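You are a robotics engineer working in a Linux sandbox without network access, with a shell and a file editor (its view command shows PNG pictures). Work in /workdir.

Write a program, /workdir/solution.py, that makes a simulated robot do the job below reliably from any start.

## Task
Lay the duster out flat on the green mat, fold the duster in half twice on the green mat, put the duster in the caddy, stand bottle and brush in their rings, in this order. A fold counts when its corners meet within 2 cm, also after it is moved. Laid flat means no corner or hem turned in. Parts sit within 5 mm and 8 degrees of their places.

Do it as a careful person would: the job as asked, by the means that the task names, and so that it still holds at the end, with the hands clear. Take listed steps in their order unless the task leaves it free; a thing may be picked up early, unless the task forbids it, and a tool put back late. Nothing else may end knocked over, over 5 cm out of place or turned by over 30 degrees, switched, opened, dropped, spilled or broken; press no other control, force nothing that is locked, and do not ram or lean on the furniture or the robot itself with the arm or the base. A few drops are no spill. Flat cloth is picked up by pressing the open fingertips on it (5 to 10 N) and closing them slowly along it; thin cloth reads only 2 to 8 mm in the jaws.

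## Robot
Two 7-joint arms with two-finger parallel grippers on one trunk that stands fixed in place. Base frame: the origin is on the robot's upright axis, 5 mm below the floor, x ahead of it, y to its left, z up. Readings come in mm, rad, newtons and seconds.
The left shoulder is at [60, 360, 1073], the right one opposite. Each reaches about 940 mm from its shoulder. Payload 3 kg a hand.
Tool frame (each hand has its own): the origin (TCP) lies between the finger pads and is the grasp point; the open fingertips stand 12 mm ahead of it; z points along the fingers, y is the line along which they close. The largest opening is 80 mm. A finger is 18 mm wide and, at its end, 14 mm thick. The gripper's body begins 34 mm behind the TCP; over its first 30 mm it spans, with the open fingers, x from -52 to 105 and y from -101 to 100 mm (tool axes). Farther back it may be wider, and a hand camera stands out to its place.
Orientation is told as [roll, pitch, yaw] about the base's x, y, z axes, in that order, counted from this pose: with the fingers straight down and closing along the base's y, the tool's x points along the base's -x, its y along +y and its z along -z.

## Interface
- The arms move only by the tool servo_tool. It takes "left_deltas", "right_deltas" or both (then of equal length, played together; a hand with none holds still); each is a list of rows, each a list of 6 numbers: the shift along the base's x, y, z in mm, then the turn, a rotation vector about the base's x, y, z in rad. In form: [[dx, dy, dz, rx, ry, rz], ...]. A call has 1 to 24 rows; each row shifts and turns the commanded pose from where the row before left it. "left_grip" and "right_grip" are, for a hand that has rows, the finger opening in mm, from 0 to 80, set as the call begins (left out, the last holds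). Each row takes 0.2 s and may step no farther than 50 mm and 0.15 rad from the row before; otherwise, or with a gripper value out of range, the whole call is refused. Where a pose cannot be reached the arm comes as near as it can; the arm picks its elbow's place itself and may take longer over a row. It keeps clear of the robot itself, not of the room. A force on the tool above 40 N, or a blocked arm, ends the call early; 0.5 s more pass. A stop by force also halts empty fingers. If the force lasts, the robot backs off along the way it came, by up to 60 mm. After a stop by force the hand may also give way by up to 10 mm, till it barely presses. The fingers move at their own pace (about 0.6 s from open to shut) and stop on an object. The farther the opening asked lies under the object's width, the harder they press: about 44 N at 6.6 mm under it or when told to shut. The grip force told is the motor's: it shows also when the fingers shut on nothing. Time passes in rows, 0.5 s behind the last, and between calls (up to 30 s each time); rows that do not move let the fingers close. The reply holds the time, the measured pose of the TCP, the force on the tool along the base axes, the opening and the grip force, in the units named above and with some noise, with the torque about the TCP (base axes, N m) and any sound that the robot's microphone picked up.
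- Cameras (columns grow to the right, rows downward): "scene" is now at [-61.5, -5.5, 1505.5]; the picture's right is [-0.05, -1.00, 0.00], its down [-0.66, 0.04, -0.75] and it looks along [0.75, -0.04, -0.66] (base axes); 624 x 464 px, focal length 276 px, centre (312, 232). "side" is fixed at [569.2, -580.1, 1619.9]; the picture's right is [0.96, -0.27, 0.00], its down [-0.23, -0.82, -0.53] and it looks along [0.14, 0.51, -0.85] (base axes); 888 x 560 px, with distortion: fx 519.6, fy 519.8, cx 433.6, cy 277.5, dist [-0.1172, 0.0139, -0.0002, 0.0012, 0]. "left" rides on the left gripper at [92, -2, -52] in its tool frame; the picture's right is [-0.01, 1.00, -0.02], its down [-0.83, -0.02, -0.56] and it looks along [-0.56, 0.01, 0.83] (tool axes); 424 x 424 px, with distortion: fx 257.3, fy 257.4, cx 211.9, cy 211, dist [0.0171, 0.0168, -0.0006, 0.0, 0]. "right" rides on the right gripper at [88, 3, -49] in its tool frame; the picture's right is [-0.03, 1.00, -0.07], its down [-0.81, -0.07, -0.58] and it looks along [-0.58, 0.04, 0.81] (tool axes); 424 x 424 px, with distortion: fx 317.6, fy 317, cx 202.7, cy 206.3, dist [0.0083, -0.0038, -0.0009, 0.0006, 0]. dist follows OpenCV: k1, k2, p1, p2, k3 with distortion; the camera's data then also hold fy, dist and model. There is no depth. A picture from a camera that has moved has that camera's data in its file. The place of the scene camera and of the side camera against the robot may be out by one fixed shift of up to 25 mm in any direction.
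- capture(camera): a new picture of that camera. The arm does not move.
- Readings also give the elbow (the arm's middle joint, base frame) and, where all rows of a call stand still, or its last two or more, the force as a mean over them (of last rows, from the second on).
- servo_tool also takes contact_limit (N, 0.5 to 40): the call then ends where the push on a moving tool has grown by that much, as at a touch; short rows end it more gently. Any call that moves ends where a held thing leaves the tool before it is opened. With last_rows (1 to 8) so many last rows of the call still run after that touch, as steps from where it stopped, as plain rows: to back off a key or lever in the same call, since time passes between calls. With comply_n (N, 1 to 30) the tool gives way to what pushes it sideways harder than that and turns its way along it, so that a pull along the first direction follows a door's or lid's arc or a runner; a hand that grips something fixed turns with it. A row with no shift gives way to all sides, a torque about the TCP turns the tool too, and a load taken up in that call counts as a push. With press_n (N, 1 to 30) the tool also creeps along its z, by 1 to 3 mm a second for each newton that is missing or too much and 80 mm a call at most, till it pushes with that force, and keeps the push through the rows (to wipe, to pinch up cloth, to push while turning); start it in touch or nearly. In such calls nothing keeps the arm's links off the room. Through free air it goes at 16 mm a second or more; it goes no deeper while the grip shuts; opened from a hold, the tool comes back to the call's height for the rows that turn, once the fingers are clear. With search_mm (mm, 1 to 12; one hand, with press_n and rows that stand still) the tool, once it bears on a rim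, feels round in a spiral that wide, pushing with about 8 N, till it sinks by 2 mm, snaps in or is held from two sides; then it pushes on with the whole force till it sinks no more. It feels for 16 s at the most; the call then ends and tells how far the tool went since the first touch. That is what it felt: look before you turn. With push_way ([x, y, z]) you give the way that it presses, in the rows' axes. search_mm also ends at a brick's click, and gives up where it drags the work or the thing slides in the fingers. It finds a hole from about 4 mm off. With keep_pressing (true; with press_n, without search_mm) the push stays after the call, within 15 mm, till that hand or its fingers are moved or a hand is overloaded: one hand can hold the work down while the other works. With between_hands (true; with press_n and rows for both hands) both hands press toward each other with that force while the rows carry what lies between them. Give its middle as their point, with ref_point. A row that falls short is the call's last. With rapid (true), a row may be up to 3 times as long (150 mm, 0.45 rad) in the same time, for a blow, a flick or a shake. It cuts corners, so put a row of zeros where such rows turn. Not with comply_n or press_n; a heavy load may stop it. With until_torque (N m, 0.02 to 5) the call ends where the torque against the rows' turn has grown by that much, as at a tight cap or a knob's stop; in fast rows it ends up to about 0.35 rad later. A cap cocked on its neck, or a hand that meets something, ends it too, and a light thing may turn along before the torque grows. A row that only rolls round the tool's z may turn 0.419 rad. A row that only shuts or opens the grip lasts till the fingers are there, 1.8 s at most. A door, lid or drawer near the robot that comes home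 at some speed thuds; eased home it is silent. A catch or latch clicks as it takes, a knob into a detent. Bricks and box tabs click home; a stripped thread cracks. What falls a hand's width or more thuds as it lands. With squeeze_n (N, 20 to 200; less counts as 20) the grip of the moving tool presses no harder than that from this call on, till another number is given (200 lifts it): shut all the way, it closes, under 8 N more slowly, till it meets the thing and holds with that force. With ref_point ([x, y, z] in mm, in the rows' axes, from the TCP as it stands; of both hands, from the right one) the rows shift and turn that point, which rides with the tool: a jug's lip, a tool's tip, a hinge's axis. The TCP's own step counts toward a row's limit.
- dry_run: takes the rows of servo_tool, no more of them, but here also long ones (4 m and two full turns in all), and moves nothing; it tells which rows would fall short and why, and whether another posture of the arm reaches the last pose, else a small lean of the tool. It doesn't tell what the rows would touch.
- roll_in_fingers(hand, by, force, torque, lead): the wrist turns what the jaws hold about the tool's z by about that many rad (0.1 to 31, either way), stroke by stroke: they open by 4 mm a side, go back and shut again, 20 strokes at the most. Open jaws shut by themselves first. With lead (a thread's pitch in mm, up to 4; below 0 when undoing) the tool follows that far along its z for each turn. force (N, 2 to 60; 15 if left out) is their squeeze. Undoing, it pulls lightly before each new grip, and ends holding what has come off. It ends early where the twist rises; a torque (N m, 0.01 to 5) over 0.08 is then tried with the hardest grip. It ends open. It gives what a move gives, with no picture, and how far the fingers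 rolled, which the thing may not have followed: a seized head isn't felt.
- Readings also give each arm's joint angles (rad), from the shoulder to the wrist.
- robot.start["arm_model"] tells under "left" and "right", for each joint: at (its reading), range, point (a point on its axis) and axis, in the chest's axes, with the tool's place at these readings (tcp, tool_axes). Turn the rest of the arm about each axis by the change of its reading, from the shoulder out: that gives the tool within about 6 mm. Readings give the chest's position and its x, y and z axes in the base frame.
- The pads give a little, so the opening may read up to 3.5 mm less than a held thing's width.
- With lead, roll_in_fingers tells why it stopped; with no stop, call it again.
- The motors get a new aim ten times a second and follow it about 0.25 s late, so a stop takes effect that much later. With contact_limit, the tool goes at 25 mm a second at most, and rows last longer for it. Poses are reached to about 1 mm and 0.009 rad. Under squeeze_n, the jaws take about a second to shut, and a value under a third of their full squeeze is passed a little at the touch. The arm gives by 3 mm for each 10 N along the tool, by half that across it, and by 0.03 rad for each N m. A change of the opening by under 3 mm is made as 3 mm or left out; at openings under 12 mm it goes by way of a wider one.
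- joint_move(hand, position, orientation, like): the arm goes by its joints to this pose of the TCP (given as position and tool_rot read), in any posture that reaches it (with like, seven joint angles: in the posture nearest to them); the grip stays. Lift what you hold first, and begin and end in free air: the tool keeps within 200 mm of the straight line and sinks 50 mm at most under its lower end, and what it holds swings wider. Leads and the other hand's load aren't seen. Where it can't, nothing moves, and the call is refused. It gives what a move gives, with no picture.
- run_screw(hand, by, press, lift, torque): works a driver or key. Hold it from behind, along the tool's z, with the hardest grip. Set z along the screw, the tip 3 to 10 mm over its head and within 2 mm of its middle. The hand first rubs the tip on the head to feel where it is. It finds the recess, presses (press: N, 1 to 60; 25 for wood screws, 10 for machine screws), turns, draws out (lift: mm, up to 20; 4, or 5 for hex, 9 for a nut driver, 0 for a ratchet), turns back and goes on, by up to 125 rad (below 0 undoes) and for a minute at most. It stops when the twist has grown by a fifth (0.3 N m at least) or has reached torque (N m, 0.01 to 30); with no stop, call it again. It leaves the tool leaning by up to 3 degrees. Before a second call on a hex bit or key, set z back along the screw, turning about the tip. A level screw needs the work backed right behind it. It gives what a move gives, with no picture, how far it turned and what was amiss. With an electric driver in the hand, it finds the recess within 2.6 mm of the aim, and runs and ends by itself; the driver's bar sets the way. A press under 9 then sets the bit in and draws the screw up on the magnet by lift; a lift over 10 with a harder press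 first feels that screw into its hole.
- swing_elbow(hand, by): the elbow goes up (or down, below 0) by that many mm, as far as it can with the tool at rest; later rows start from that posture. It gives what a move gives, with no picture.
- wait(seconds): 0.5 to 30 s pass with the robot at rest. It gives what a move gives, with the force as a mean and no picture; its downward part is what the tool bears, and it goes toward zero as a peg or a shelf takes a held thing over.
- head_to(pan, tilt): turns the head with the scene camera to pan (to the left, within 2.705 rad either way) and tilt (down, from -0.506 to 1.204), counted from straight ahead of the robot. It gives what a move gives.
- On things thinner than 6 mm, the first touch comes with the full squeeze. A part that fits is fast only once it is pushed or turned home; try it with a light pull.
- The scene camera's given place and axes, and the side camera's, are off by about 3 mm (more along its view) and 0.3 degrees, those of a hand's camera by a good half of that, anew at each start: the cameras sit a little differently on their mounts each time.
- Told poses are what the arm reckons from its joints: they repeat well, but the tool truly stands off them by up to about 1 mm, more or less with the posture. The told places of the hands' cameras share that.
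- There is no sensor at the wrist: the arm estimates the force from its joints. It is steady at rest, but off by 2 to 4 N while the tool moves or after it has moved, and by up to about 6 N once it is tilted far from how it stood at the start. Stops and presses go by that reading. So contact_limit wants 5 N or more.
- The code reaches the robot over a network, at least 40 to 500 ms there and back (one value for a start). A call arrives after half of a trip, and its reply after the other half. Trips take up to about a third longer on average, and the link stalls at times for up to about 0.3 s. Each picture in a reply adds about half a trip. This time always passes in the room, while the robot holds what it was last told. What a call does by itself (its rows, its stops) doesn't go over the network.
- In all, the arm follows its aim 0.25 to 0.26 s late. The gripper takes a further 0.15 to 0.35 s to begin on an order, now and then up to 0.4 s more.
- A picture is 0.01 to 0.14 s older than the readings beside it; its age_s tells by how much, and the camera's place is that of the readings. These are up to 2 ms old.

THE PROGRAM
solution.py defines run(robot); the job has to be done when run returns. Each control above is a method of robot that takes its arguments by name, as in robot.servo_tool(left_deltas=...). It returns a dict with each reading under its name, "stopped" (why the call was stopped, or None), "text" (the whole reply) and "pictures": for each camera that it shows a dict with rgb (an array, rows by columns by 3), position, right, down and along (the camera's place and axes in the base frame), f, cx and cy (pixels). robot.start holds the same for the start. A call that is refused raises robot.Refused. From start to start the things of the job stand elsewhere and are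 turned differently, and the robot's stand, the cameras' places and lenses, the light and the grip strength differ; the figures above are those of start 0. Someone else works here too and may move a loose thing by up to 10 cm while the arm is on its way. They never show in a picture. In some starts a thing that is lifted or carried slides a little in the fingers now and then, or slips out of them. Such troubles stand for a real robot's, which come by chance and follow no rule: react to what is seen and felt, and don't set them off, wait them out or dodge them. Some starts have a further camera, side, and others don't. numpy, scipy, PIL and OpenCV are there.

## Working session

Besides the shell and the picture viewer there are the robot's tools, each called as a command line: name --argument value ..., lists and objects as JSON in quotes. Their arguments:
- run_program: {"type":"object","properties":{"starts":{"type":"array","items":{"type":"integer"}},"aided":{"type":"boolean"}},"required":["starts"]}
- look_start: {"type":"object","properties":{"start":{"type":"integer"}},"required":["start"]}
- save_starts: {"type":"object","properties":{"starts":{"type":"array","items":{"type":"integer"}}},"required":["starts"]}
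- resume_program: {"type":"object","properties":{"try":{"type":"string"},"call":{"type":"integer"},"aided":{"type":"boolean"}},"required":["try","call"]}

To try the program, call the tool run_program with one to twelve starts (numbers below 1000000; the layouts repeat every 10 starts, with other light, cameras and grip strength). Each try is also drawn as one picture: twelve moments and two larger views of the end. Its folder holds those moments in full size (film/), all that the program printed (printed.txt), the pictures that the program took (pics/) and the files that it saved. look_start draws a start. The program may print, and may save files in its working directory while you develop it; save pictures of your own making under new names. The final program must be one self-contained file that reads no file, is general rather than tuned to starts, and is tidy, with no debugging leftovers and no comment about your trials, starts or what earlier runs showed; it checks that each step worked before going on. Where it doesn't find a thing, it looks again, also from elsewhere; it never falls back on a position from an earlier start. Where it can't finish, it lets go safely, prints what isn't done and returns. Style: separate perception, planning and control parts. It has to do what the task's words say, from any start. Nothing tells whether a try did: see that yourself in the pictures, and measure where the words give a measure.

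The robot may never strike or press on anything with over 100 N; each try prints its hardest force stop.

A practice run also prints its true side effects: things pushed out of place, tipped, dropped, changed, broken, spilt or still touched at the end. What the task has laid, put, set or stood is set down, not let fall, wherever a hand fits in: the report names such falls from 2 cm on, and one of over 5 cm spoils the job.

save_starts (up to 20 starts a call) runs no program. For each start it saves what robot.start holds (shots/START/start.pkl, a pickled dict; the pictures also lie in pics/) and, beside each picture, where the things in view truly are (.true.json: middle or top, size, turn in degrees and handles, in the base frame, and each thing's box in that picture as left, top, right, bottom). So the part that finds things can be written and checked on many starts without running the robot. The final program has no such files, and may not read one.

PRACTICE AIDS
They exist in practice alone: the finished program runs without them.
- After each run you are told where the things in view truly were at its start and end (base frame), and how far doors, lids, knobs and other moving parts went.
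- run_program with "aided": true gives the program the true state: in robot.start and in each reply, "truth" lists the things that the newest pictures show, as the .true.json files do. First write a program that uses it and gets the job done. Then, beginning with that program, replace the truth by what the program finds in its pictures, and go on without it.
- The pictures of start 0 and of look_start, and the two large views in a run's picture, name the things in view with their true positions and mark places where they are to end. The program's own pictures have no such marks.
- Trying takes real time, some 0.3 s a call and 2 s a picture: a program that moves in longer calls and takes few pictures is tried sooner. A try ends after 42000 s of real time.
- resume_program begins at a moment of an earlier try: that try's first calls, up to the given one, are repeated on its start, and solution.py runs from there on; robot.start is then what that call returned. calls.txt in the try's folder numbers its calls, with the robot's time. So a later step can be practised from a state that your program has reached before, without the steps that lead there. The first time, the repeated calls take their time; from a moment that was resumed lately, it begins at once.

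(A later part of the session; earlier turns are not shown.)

```bash
cd /workdir && ls && ls runs | tail -15 && wc -l src/*.py && cat src/p5_job.py
```

```text
dev
pics
runs
shots
solution.py
src
start0
tmp
052_start155
052_start156
052_start157
052_start158
052_start159
053_start160
053_start161
053_start162
053_start163
053_start164
053_start165
053_start166
053_start167
053_start168
053_start169
  171 src/p1_geometry.py
  448 src/p2_perception.py
  518 src/p3_planning.py
  144 src/p4_control.py
  563 src/p5_job.py
 1844 total
# ----------------------------------------------------------------------------------------------------------------
# The job
# ----------------------------------------------------------------------------------------------------------------

SHEET_INSET = 35.0
STRIP_INSET = 58.0
# A hem is laid aside by its lap, as the layers shift against each other in the bends that follow. It follows the far
# corner by its gains, as a corner that lies off also tells how much of the hem is in the jaws.
SHEET_LAP, SHEET_GAINS = np.array([0.0, -6.0]), np.array([1.55, 0.75])
STRIP_LAP, STRIP_GAINS = np.array([0.0, -1.0]), np.array([1.1, 0.4])
SLANTS = ((0.0, 0.0), (0.0, 0.35), (-0.35, 0.0), (0.0, -0.35))
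BASE_FRAME = Frame((0.0, 0.0, USUAL_TABLE_HEIGHT), 0.0)


class Job:
    """The steps of the task, each of which looks, acts and checks."""

    def __init__(self, robot):
        self.rig = Rig(robot, BASE_FRAME)
        self.planner = Planner(self.rig.arms(), 0.0)
        self.table = self.caddy = self.duster = self.quad = None
        self.resting, self.spots, self.tints = set(), {}, {}
        self.survey_slants = cycle(((0.25, -0.3), (0.1, -0.45), (0.4, -0.15)))

    # Getting about

    def approach(self, plan, grip=WIDE_OPEN, alone=True, stage=0):
        """Takes a hand to that stage of its plan."""
        rig, hand, goal, posture = self.rig, plan.hand, plan.poses[stage], plan.postures[stage]
        for other in HANDS:
            if alone and other != hand:
                self.park(other)
        self.resting.discard(hand)
        way = self.planner.transit(hand, rig.angles(hand), goal, posture)
        if rig.glide({hand: way}, step=49, swing=0.149, grip=grip):
            raise Setback(f"the {hand} hand was held up on its way")
        if not rig.arrived(hand, goal) or np.abs(rig.angles(hand) - posture).max() > 1.2:
            log("posture", hand, rig.angles(hand), posture, rig.pose(hand).point - goal.point, "other arm" in rig.reading["text"])  #D
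            rig.rise([hand], max(0.0, 260 - rig.pose(hand).point[2]))
            rig.take_posture(hand, raised(goal, max(0.0, 260 - goal.point[2])), posture)
            rig.move({hand: [goal]})

    def park(self, hand):
        if hand not in self.resting:
            self.approach(self.planner.rest(hand), alone=False)
            self.resting.add(hand)

    def view(self, hand, target, half, slant=(0.0, 0.0), height=0.0):
        self.approach(self.planner.lookout(hand, self.rig.camera(hand), at(target, height), half, slant))
        return self.rig.look(hand)

    def scan(self, name, colour, centre, half, height, least_area):
        """Roughly where the head camera sees the thing of that colour."""
        for hand in HANDS:
            self.park(hand)
        for pan, tilt in ((0.0, 0.75), (0.5, 0.75), (-0.5, 0.75), (0.0, 0.45)):
            self.rig.turn_head(pan, tilt)
            spot = spot_patch(self.rig.look("scene"), colour, centre, np.array(half), height, least_area)
            if spot is not None:
                return spot
        raise Setback(f"the {name} was not found")

    def let_go(self):
        """Sets down whatever the hands hold, opens them and lifts them clear."""
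        rig = self.rig
        for hand in sorted(set(HANDS) - self.resting):
            with suppress(Setback):
                if rig.holds(hand):
                    goal = rig.pose(hand)
                    while goal.point[2] > 34 and self.planner.clearance(goal, rig.opening(hand)) > 10:
                        goal = raised(goal, -4)
                    rig.lower(hand, goal)
                rig.pause([hand], 3, grip=min(WIDE_OPEN, rig.opening(hand) + 36))
                rig.rise([hand], np.clip(200 - rig.pose(hand).point[2], 30, 90), step=12)

    def persist(self, step, tries):
        """Tries the step until it works."""
        for remaining in reversed(range(tries)):
            try:
                return step()
            except Setback as setback:
                log("SETBACK", setback)  #D
                self.let_go()
                if not remaining:
                    raise setback

    # Survey

    def survey(self):
        """Finds the mat, which gives the work frame, and the table's edge."""
        rig = self.rig
        self.settle(BASE_FRAME, 0.0)
        near = self.scan("mat", "green", (750, 0), (400, 900), 0.0, 30000)
        views = [self.view("right", near - (20, 0), 290, (0.0, slant)) for slant in next(self.survey_slants)]
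        rig.whites["right"] = views[0].white
        height = mat_height(views, near)
        frame, half = self.mat_frame(views, near, height)
        self.settle(frame, -half[0] - 30)
        frame, half = self.mat_frame(views, np.zeros(2), self.feel_mat())
        edges = [find_table_edge(View(view.picture, frame, view.white), half) for view in views]
        edges = [edge for edge in edges if edge is not None]
        if not edges or np.ptp(edges) > 14:
            raise Setback("the table's edge was not found")
        self.settle(frame, np.mean(edges))
        self.table = Table(np.mean(edges), half)
        log("table", edges, half)  #D

    def mat_frame(self, views, near, height):
        """The frame in the middle of the mat, and the mat's half sizes."""
        frame = self.rig.frame
        found = find_mat([View(view.picture, frame, view.white) for view in views], near, height)
        if found is None:
            raise Setback("the mat was not found")
        mat, half = found
        return Frame(frame.to_base(at(mat.centre, height)), frame.yaw + mat.yaw), half

    def feel_mat(self):
        """The mat's height, by touch."""
        plan = self.planner.choose("right", self.planner.strokes("right", [np.array([-110, 20])], [0], [(0, 0)]))
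        self.approach(plan, grip=36)
        self.rig.press_down({"right": raised(plan.poses[1], -30)}, 62, 5)
        height = self.rig.pose("right").point[2] - FINGERTIP
        log("touch", height)  #D
        self.rig.rise(["right"], 90)
        return height

    def settle(self, frame, edge):
        self.rig.use_frame(frame)
        self.planner = Planner(self.rig.arms(), edge)

    def locate_caddy(self):
        near = self.scan("caddy", "yellow", (0, 300), (210, 500), 20.0, 20000)
        for slant in SLANTS:
            view = self.view("left", near, 230, slant)
            self.rig.whites["left"] = view.white
            caddy = find_caddy(view, near, self.caddy)
            if caddy:
                log("caddy", caddy.centre, caddy.yaw)  #D
                self.caddy = caddy
                return self.planner.note_caddy(caddy)
        raise Setback("the caddy was not found")

    def around_caddy(self):
        offsets = ((20, 190), (0, 0), (120, 330), (-80, 330), (260, 120), (0, -250), (20, 500), (260, -120))
        return list(self.caddy.centre + offsets)

    def locate_parts(self):
        """Looks all around the caddy for the parts that have not been seen yet."""
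        for near in self.around_caddy():
            missing = [part for part in PARTS if part not in self.spots]
            if not missing:
                return
            with suppress(Setback):
                view = self.view("left", near, 250)
                for part in missing:
                    spot = find_part(view, part, near, 220.0, self.caddy)
                    if spot is not None:
                        self.tints[part] = part_tint(view, part, spot)
                        self.note_part(part, spot)

    def see_part(self, part, ring):
        """How the part stands or lies now. Looks where it was last, then all around the caddy."""
        self.locate_parts()
        places = [self.spots[part]] + self.around_caddy() if part in self.spots else []
        for certainty, near in product((0.33, 0.12), places):
            for _ in range(3):
                views = []
                for slant in (0.5, 0.0, -0.5):
                    with suppress(Setback):
                        views.append(self.view("left", near, 190, (0.0, slant), 50.0))
                search = (15.0, 0.0) if length(near - ring) < 8 else (260.0, certainty)
                stance = find_stance(views, part, self.tints[part], near, *search)
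                log("  TRUE part", near, true_part(part), true_tilt(part), stance and stance.foot + stance.axis * part.profile[-1][0] / 2 - true_part(part))  #D
                if stance is None:
                    break
                self.note_part(part, (stance.foot + stance.head)[:2] / 2)
                if length(self.spots[part] - near) < 70:
                    return stance
                near = self.spots[part]
        raise Failure(f"the {part.name} was not found")

    def note_part(self, part, spot):
        self.spots[part] = spot
        self.planner.note_part(part, spot)

    def lane(self):
        """The y along which the duster is folded: on the mat and clear of the caddy."""
        caddy_side = rectangle(self.caddy, CADDY_HALF)[:, 1].min()
        return min(DUSTER_SIDE / 2 + 16 - self.table.mat_half[1], caddy_side - DUSTER_SIDE / 2 - 25)

    # The duster

    def locate_duster(self):
        self.duster = self.scan("duster", "red", (0, -50), (200, 430), 15.0, 6000)

    def see_duster(self, half, height, slants=((0.0, 0.0),)):
        """The duster's outline, from a look that is aimed at its middle."""
        for extra in SLANTS:
            aim = self.duster
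            views = [self.view("right", aim, half, np.add(slant, extra)) for slant in slants]
            outline = find_duster(views, self.table, aim, half + 60.0, height)
            if caddy_strayed(views[0], self.caddy):
                self.locate_caddy()
            if outline is None:
                self.locate_duster()
                continue
            self.duster = middle(outline)
            if length(self.duster - aim) < 75:
                return outline
        raise Setback("the duster was not found")

    def see_quad(self, half, ply, yaw=0.0):
        self.quad = Quad(self.see_duster(half, ply.height), yaw)
        quad = self.quad; log("quad", quad.centre, round(quad.yaw, 2), quad.sides.round(), quad.bluntness.round(), round(quad.raggedness), round(area(quad.outline) / DUSTER_SIDE ** 2, 2))  #D
        return self.quad

    def check_fold(self, ply):
        """Makes sure that the cloth on the mat has about the size that it should have."""
        self.duster = np.array([-90.0, self.lane()])
        sides = self.see_quad(ply.half.max() + 45, ply).sides
        if np.abs(sides.reshape(2, 2).mean(axis=0) - 2 * ply.half).max() > 30:
            raise Failure("the fold came out crooked")

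    def stroke(self, plans, opening, above, force, step):
        rig = self.rig
        for plan in plans:
            self.approach(plan, grip=opening, alone=plan is plans[0])
        rig.press_down({plan.hand: plan.poses[1] for plan in plans}, above, force)
        paths = {plan.hand: [raised(pose, rig.pose(plan.hand).point[2] - plan.poses[1].point[2])
                             for pose in plan.poses[2:]] for plan in plans}
        rig.glide(paths, step=step, swing=0.1, press_n=force, push_way=DOWN)
        rig.rise(paths, 80)

    def tug(self, plan):
        log("tug", plan.hand, plan.poses[1].point[:2].round(), plan.poses[-1].point[:2].round(), round(np.arccos(-plan.poses[-1].axes[2, 2]), 1))  #D
        self.stroke([plan], 0.0, 14, 7, 12)

    def pluck(self, plan):
        """Lifts the cloth close to a corner, so that a tuck under it falls open."""
        rig, hand = self.rig, plan.hand
        self.approach(plan, grip=56)
        rig.press_down({hand: plan.poses[1]}, 14, 7)
        rig.pause([hand], 6, grip=0, press_n=7, push_way=DOWN)
        log("pluck", plan.poses[1].point, rig.opening(hand), plan.poses[1].axes[2])  #D
        rig.glide({hand: [raised(plan.poses[1], 95)]}, step=12)
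        log("up", rig.opening(hand)); tell("up")  #D
        rig.glide({hand: [raised(plan.poses[2], 16)]}, step=12)
        rig.pause([hand], 2, grip=40)
        rig.rise([hand], 70)

    def slide_pack(self, start, goal):
        self.stroke([self.planner.shift_pack(start, goal)], WIDE_OPEN, 30, 5, 8)
        self.duster = goal.centre

    def draw_out(self):
        """Draws the heap on to the mat by the corner that sticks out towards it."""
        self.locate_duster()
        outline = self.see_duster(170, LAYER, ((0.0, 0.0), (0.0, 0.9)))
        tip = max(find_tips(outline), key=lambda tip: tip.point[1] - 0.2 * tip.point[0] - 30 * tip.angle)
        tip = tip._replace(inward=unit(tip.inward + 0.6 * unit(self.duster - tip.point)))
        tip = hook_tip(self, tip)  #D
        goal = np.array([100.0, self.lane() + DUSTER_SIDE / 2 + 15])
        self.tug(self.planner.tug(tip, goal, unit((-0.6, -1)), [TIP_INSET]))
        self.duster = np.array([30.0, self.lane() - 30])

    def spread(self):
        """Tugs at the corners until the duster lies flat, and slides it on to the mat."""
        leeway, tugs = -3.0, 0
        for count in range(36):
            quad = self.see_quad(250, SHEET)
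            if lies_flat(quad, self.table, min(0.03 + 0.002 * count, 0.07)):
                if (np.abs(quad.corners) - self.table.mat_half).max() < leeway:
                    rec("flat", corners=quad.corners)  #D
                    return
                leeway, tugs = leeway + 4, 0
                with suppress(Setback):
                    pair = self.planner.shift_sheet(quad, Place(np.array([-6.0, self.lane()]), 0.0))
                    log("tug sheet")  #D
                    self.stroke(pair.plans, 0.0, 10, 6, 8)
                    continue
            corners = four_tips(quad.outline)
            corners = np.where(length(corners - quad.corners)[:, None] < 20, quad.corners, corners)
            targets = rectangle(self.planner.spread_place(self.lane()), DUSTER_SIDE / 2)
            tugs += 1
            if tugs % 7:
                self.tug(self.planner.next_tug(corners, targets))
            else:
                missing = shortfalls(corners, targets).sum(axis=1) + 2 * quad.bluntness
                self.pluck(self.planner.pluck(corner_tip(corners, missing.argmax())))
        raise Setback("the duster does not come flat")

    def scoop(self, plans, ply):
        """Takes the overhanging hem into the jaws."""
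        rig, hands = self.rig, [plan.hand for plan in plans]
        for plan in plans:
            self.approach(plan, alone=plan is plans[0])
        rig.move({plan.hand: plan.poses[1:SCOOP_POSES - 1] for plan in plans}, step=20)
        rig.move({plan.hand: [plan.poses[SCOOP_POSES - 1]] for plan in plans}, step=10)
        rig.pause(hands, 2, grip=0)
        log("scooped", [(rig.opening(hand), rig.pose(hand).point, (rig.pose(hand).axes[1] * 10).round()) for hand in hands])  #D
        peek(self, hands); rec(f"scoop{ply.height / LAYER:.0f}", hands=hands)  #D
        if min(map(rig.opening, hands)) < ply.thickness:
            rig.pause(hands, 3, grip=WIDE_OPEN)
            rig.move({plan.hand: plan.poses[SCOOP_POSES - 2::-1] for plan in plans}, step=12)
            raise Setback("the jaws missed the hem")

    def lay_hem(self, plans, shifts, ply, stage):
        """Takes the hem along the rest of its arc, shifted, and lets it go."""
        rig, hands = self.rig, [plan.hand for plan in plans]
        paths = {plan.hand: shifted_plan(plan, at(shift)).poses[stage:] for plan, shift in zip(plans, shifts)}
        rig.move(paths, step=12)
        log("release", np.round(shifts).tolist(), [(rig.opening(p.hand), rig.pose(p.hand).point - p.poses[-1].point) for p in plans])  #D
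        peek(self, hands); rec(f"release{ply.height / LAYER:.0f}", hands=hands)  #D
        rig.pause(hands, 2, grip=ply.release)
        rig.rise(hands, 70, step=12)

    def corner_miss(self, hand, expected, ply):
        """How far from the expected place the hand's camera sees the far corner on its side. Zero if it is hidden."""
        corner = find_corner(self.rig.look(hand), self.table, expected, SIDE[hand], ply.height)
        log("corner", hand, expected, corner); _G.setdefault("seen", {})[hand] = corner  #D
        return corner - expected

    def tauten(self, plans):
        """Draws the held hem taut, and returns the plans with the hands that far apart."""
        rig, outward = self.rig, {hand: SIDE[hand] * LEFT for hand in HANDS}
        rig.glide({hand: [shifted(rig.aims[hand], 14 * outward[hand])] for hand in HANDS}, step=1.5, contact_limit=5)
        gain = np.mean([(rig.aims[plan.hand].point - plan.poses[0].point) @ outward[plan.hand] for plan in plans])
        return [shifted_plan(plan, (gain - 2.5) * outward[plan.hand]) for plan in plans]

    def haul_to_edge(self, grips):
        """Draws the flat duster's near hem over the table's edge, far enough at each hand's y.

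        Returns how far to the left of the hands the hem then lies.
        """
        edge = self.table.edge
        goals = np.array([(edge - SHEET.overhang, grips[hand] + SIDE[hand] * SHEET_INSET) for hand in HANDS])
        quad = self.see_quad(250, SHEET)
        corners = np.array([(near_hem(quad.outline, y - 20 * SIDE[hand]), y)
                            for hand, y in zip(HANDS, quad.corners[[0, 3], 1])])
        for _ in range(3):
            self.stroke(self.planner.haul(corners, goals).plans, 0.0, 10, 6, 12)
            self.duster = np.array([edge + 75, goals[:, 1].mean()])
            outline = self.see_duster(220, SHEET.height)
            corners = np.array([(near_hem(outline, grips[hand]), side_hem(outline, edge + 5, SIDE[hand]))
                                for hand in HANDS])
            log("hems", corners[:, 0] - edge, (corners - goals)[:, 1]); _G["hems"] = corners[::-1, 0] - edge  #D
            if np.abs(corners - goals).max() < 12:
                break
        return (corners - goals)[:, 1].mean().clip(-12, 12)

    def fold_once(self):
        """Both hands take the near hem over to the far one."""
        lane = self.lane()
        grips = {hand: lane + SIDE[hand] * (DUSTER_SIDE / 2 - SHEET_INSET) for hand in HANDS}
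        plans = self.planner.fold_sheet(grips, DUSTER_SIDE / 2 + 8 - self.table.mat_half[0]).plans
        offset = self.haul_to_edge(grips)
        plans, lane = [shifted_plan(plan, offset * LEFT) for plan in plans], lane + offset
        self.scoop(plans, SHEET)
        plans = self.tauten(plans)
        self.rig.move({plan.hand: plan.poses[SCOOP_POSES:-2] for plan in plans}, step=18)
        far = plans[0].poses[-3].point[0] - SHEET.path[-3][0]
        misses = np.array([self.corner_miss(plan.hand, np.array([far, lane + SIDE[plan.hand] * DUSTER_SIDE / 2]), SHEET)
                           for plan in plans])
        rec("miss1", misses=misses.copy(), hems=_G["hems"], seen=dict(_G["seen"]))  #D
        misses[:, 1] = misses[:, 1].mean()
        self.lay_hem(plans, SHEET_GAINS * misses + SHEET_LAP, SHEET, -2)
        self.check_fold(STRIP)
        rec("fold1", corners=self.quad.corners)  #D

    def bring_to_edge(self, angle, ply):
        """Turns the folded cloth to that angle and slides it over the edge. Returns it as it then lies."""
        quad, centre = self.quad, self.quad.centre
        reach = np.abs(towards(angle)) @ ply.half
        goal = np.array([self.table.edge - ply.overhang + reach, self.lane()])
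        for _ in range(4):
            self.slide_pack(Place(centre, quad.yaw), Place(goal, angle + 0.05 * (angle - quad.yaw)))
            quad = self.see_quad(reach + 55, ply, angle)
            centre = overhanging_centre(quad, ply.half)
            log("at edge", centre - goal, round(quad.yaw - angle, 3), quad.corners.round().tolist())  #D
            if abs(centre[0] - goal[0]) < 5 and abs(quad.yaw - angle) < 0.05:
                break
        rec(f"edge{ply.height / LAYER:.0f}", err=centre - goal, yaw=quad.yaw - angle, corners=quad.corners)  #D
        if abs(centre[0] - goal[0]) > 14:
            raise Setback("the folded duster does not slide to the table's edge")
        return quad

    def fold_twice(self):
        """The right hand takes the near end of the strip over to the far one, which the left hand watches."""
        quad = self.bring_to_edge(np.pi / 2, STRIP)
        y = side_hem(quad.outline, self.table.edge + 18, SIDE["left"]) - STRIP_INSET
        drift = 0.5 * (y - quad.centre[1])
        far = np.array([DUSTER_SIDE / 2 + 7 - self.table.mat_half[0], y + drift])
        plan = self.planner.choose("right", self.planner.folds(y, far, STRIP), STRIP.release)
        expected = far + (0, STRIP_INSET)
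        watch = self.planner.watch("left", self.rig.camera("left"), expected, plan)
        self.scoop([plan], STRIP)
        self.rig.move({plan.hand: plan.poses[SCOOP_POSES:-3]}, step=18)
        self.approach(watch, alone=False)
        miss = self.corner_miss("left", expected, STRIP)
        rec("miss2", misses=[miss.copy()], seen=dict(_G["seen"]))  #D
        self.lay_hem([plan], [STRIP_GAINS * miss + STRIP_LAP], STRIP, -3)
        self.check_fold(STACK)
        rec("fold2", corners=self.quad.corners)  #D

    def stow(self):
        """Carries the stack by its loose corners and lays it in the caddy's bay."""
        rig = self.rig
        y = self.bring_to_edge(0.75 * np.pi, STACK).corners[1, 1]
        self.locate_caddy()
        self.park("left")
        sighted = fit_caddy(rig.look("scene"), self.caddy.centre)
        self.locate_parts()
        bay = Place(self.caddy.bay, wrap(self.caddy.yaw, np.pi / 2))
        plan = best_plan(lambda hand: self.planner.stow(hand, y, bay), HANDS)
        hand, over = plan.hand, SCOOP_POSES + len(HOIST)
        log("stow", hand, plan.score, y, bay)  #D
        self.scoop([plan], STACK)
        rig.move({hand: plan.poses[SCOOP_POSES:over + 1]}, step=20, swing=0.1)
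        rig.move({hand: self.follow_caddy(hand, plan.poses[over:], sighted)}, step=11)
        peek(self, [hand]); rec("release4", hands=[hand])  #D
        rig.pause([hand], 3, grip=STACK.release)
        rig.rise([hand], 80, step=12)
        self.check_bay()

    def follow_caddy(self, hand, poses, sighted):
        """The poses, moved along with the caddy if the head camera no longer sees it where it was sighted."""
        known = self.caddy
        now = fit_caddy(self.rig.look("scene"), known.centre)
        log("head sees", sighted and now and (now.centre - sighted.centre, round(now.yaw - sighted.yaw, 2)))  #D
        if not (sighted and now) or length(now.centre - sighted.centre) < 12:
            return poses
        self.caddy = moved_caddy(known, now.centre - sighted.centre, wrap(now.yaw - sighted.yaw, np.pi))
        self.planner.note_caddy(self.caddy)
        poses = [carried_over(pose, known, self.caddy) for pose in poses]
        return self.planner.choose(hand, [(0, poses)], STACK.release).poses

    def check_bay(self):
        bay, yaw = self.caddy.bay, self.caddy.yaw
        for slant in SLANTS:
            view = self.view("left", bay, 170, slant)
            outline = find_duster([view], self.table, bay, 170.0, STACK.height + CADDY_FLOOR)
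            if outline is not None: quad = Quad(outline, wrap(yaw, np.pi / 2)); log("in bay", spin(quad.centre - bay, -yaw), np.abs(spin(outline - bay, -yaw)).max(), quad.sides.round(), true_bay()); rec("bay", off=true_bay(), yaw=wrap(quad.yaw - yaw, np.pi / 2))  #D
            if outline is not None and np.abs(spin(middle(outline) - bay, -yaw)).max() < 32:
                return
        raise Failure("the duster does not lie in the bay")

    # Bottle and brush

    def grip_part(self, hand, part, width):
        self.rig.pause([hand], 2, grip=0)
        log("gripped", self.rig.opening(hand))  #D
        if abs(self.rig.opening(hand) - width) > 8:
            raise Setback(f"the fingers missed the {part.name}")

    def carry_part(self, hand, part, poses):
        """Takes the part along the poses, and keeps in mind where it was last held."""
        try:
            self.rig.move({hand: poses}, step=20, swing=0.1)
        finally:
            self.note_part(part, self.rig.pose(hand).point[:2])
        if self.rig.opening(hand) < 15:
            raise Setback(f"the {part.name} slipped out of the fingers")

    def leave_part(self, hand, clear):
        self.rig.pause([hand], 2, grip=min(WIDE_OPEN, self.rig.opening(hand) + 32))
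        self.rig.move({hand: [clear]}, step=15)

    def set_aside(self, part, stance, tried):
        """Picks the part up from where it has fallen and sets it down on a free spot."""
        plan, height, _ = self.planner.with_things(**{part.name: []}).rescue(part, stance, tried)
        rig, hand, width = self.rig, plan.hand, girth(part, height)
        log("aside", hand, height, plan.score, plan.poses[1].axes[:, 2], plan.poses[-2].axes[2], plan.poses[-2].point)  #D
        tried.append(height)
        self.approach(plan, grip=width + FALLEN_PLAY)
        rig.glide({hand: [plan.poses[1]]}, step=4, contact_limit=9)
        log("short by", rig.pose(hand).point - plan.poses[1].point)  #D
        self.grip_part(hand, part, width)
        self.carry_part(hand, part, plan.poses[2:-2])
        rig.look(hand); log("held", true_part(part) - plan.poses[-3].point, true_tilt(part))  #D
        rig.lower(hand, raised(plan.poses[-2], -8))
        self.leave_part(hand, plan.poses[-1])
        tried.clear()

    def sight_ring(self, plan, ring):
        """How far from its known place the hand sees the ring, from where the plan ends."""
        self.approach(plan, stage=-1)
        seen, clarity = find_ring(Chart(self.rig.look(plan.hand), ring, 60.0, RING_HEIGHT, cell=0.5), ring)
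        log("ring", ring - true_ring(ring), seen.centre - true_ring(ring), seen.radius, round(clarity, 2))  #D
        if clarity < 0.18:
            raise Setback("the ring is not where it was seen")
        return at(seen.centre - ring)

    def sight_part(self, plan, part):
        """How far from its known place the hand sees the standing part, from where the plan begins."""
        self.approach(plan)
        spot = find_part(self.rig.look(plan.hand), part, self.spots[part], 14.0)
        log("sighted", self.spots[part] - true_part(part)[:2], spot is not None and spot - true_part(part)[:2])  #D
        if spot is None or length(spot - self.spots[part]) > 14:
            raise Setback(f"the {part.name} is not where it was seen")
        return at(spot - self.spots[part])

    def put_in_ring(self, part, ring):
        """Carries the standing part to its ring and stands it there, or else puts it back."""
        rig, planner = self.rig, self.planner.with_things(**{part.name: []})
        plan = best_plan(lambda hand: planner.stand(hand, part, self.spots[part], ring), HANDS, 2.2)
        log("stand", part.name, plan.hand, round(plan.score, 2), plan.poses[-1].axes[:, 2], plan.poses[4].point - at(ring, part.head))  #D
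        hand, ring_miss, part_miss = plan.hand, self.sight_ring(plan, ring), self.sight_part(plan, part)
        ring_miss = ring_miss + hook_offset()  #D
        before, grip, *way = (shifted(pose, part_miss) for pose in plan.poses[:3])
        *onward, seat, clear = (shifted(pose, ring_miss) for pose in plan.poses[3:])
        rig.move({hand: [before, grip]}, step=15, grip=PART_OPENING)
        self.grip_part(hand, part, girth(part, part.head))
        self.carry_part(hand, part, way + onward)
        if rig.insert(hand, seat) or not rig.holds(hand):
            log("seated", rig.pose(hand).point - seat.point, rig.opening(hand))  #D
            return self.leave_part(hand, clear)
        self.carry_part(hand, part, (way + onward)[::-1])
        rig.lower(hand, grip)
        self.leave_part(hand, before)
        raise Setback(f"the {part.name} did not go into its ring")

    def stand_part(self, part):
        """Looks at the part and does what is needed next, until it is seen standing in its ring."""
        tried = []
        for count in range(20):
            self.locate_caddy()
            ring = self.caddy.rings[PARTS.index(part)].centre
            stance = self.see_part(part, ring)
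            if length(stance.head - at(ring, CADDY_FLOOR + part.head)) < 15:
                return self.note_part(part, ring)
            try:
                if stands_free(stance, self.caddy) and count % 4 < 3:
                    self.put_in_ring(part, ring)
                else:
                    self.set_aside(part, stance, tried)
            except Setback:
                log("SETBACK", traceback.format_exc().splitlines()[-1][20:90])  #D
                self.let_go()
        raise Failure(f"the {part.name} could not be got into its ring")


def run(robot):
    job = Job(robot)
    tasks = [
        ("lay the duster out flat", [job.survey, job.locate_caddy, job.draw_out, job.spread], 3),
        ("fold it twice", [job.fold_once, job.fold_twice], 3),
        ("put it in the caddy", [job.stow], 3),
    ] + [(f"stand the {part.name} in its ring", [partial(job.stand_part, part)], 3) for part in PARTS]
    try:
        while tasks:
            _, steps, tries = tasks[0]
            for step in steps:
                job.persist(step, tries)
            tasks.pop(0)
            if hook_task(job, len(tasks)): return  #D
    except Failure as failure:
        print(f"Not done, as {failure}: {', '.join(name for name, _, _ in tasks)}.")
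        log("FAILURE", failure)  #D
    finally:
        job.let_go()
        for hand in HANDS:
            with suppress(Setback):
                job.park(hand)
```

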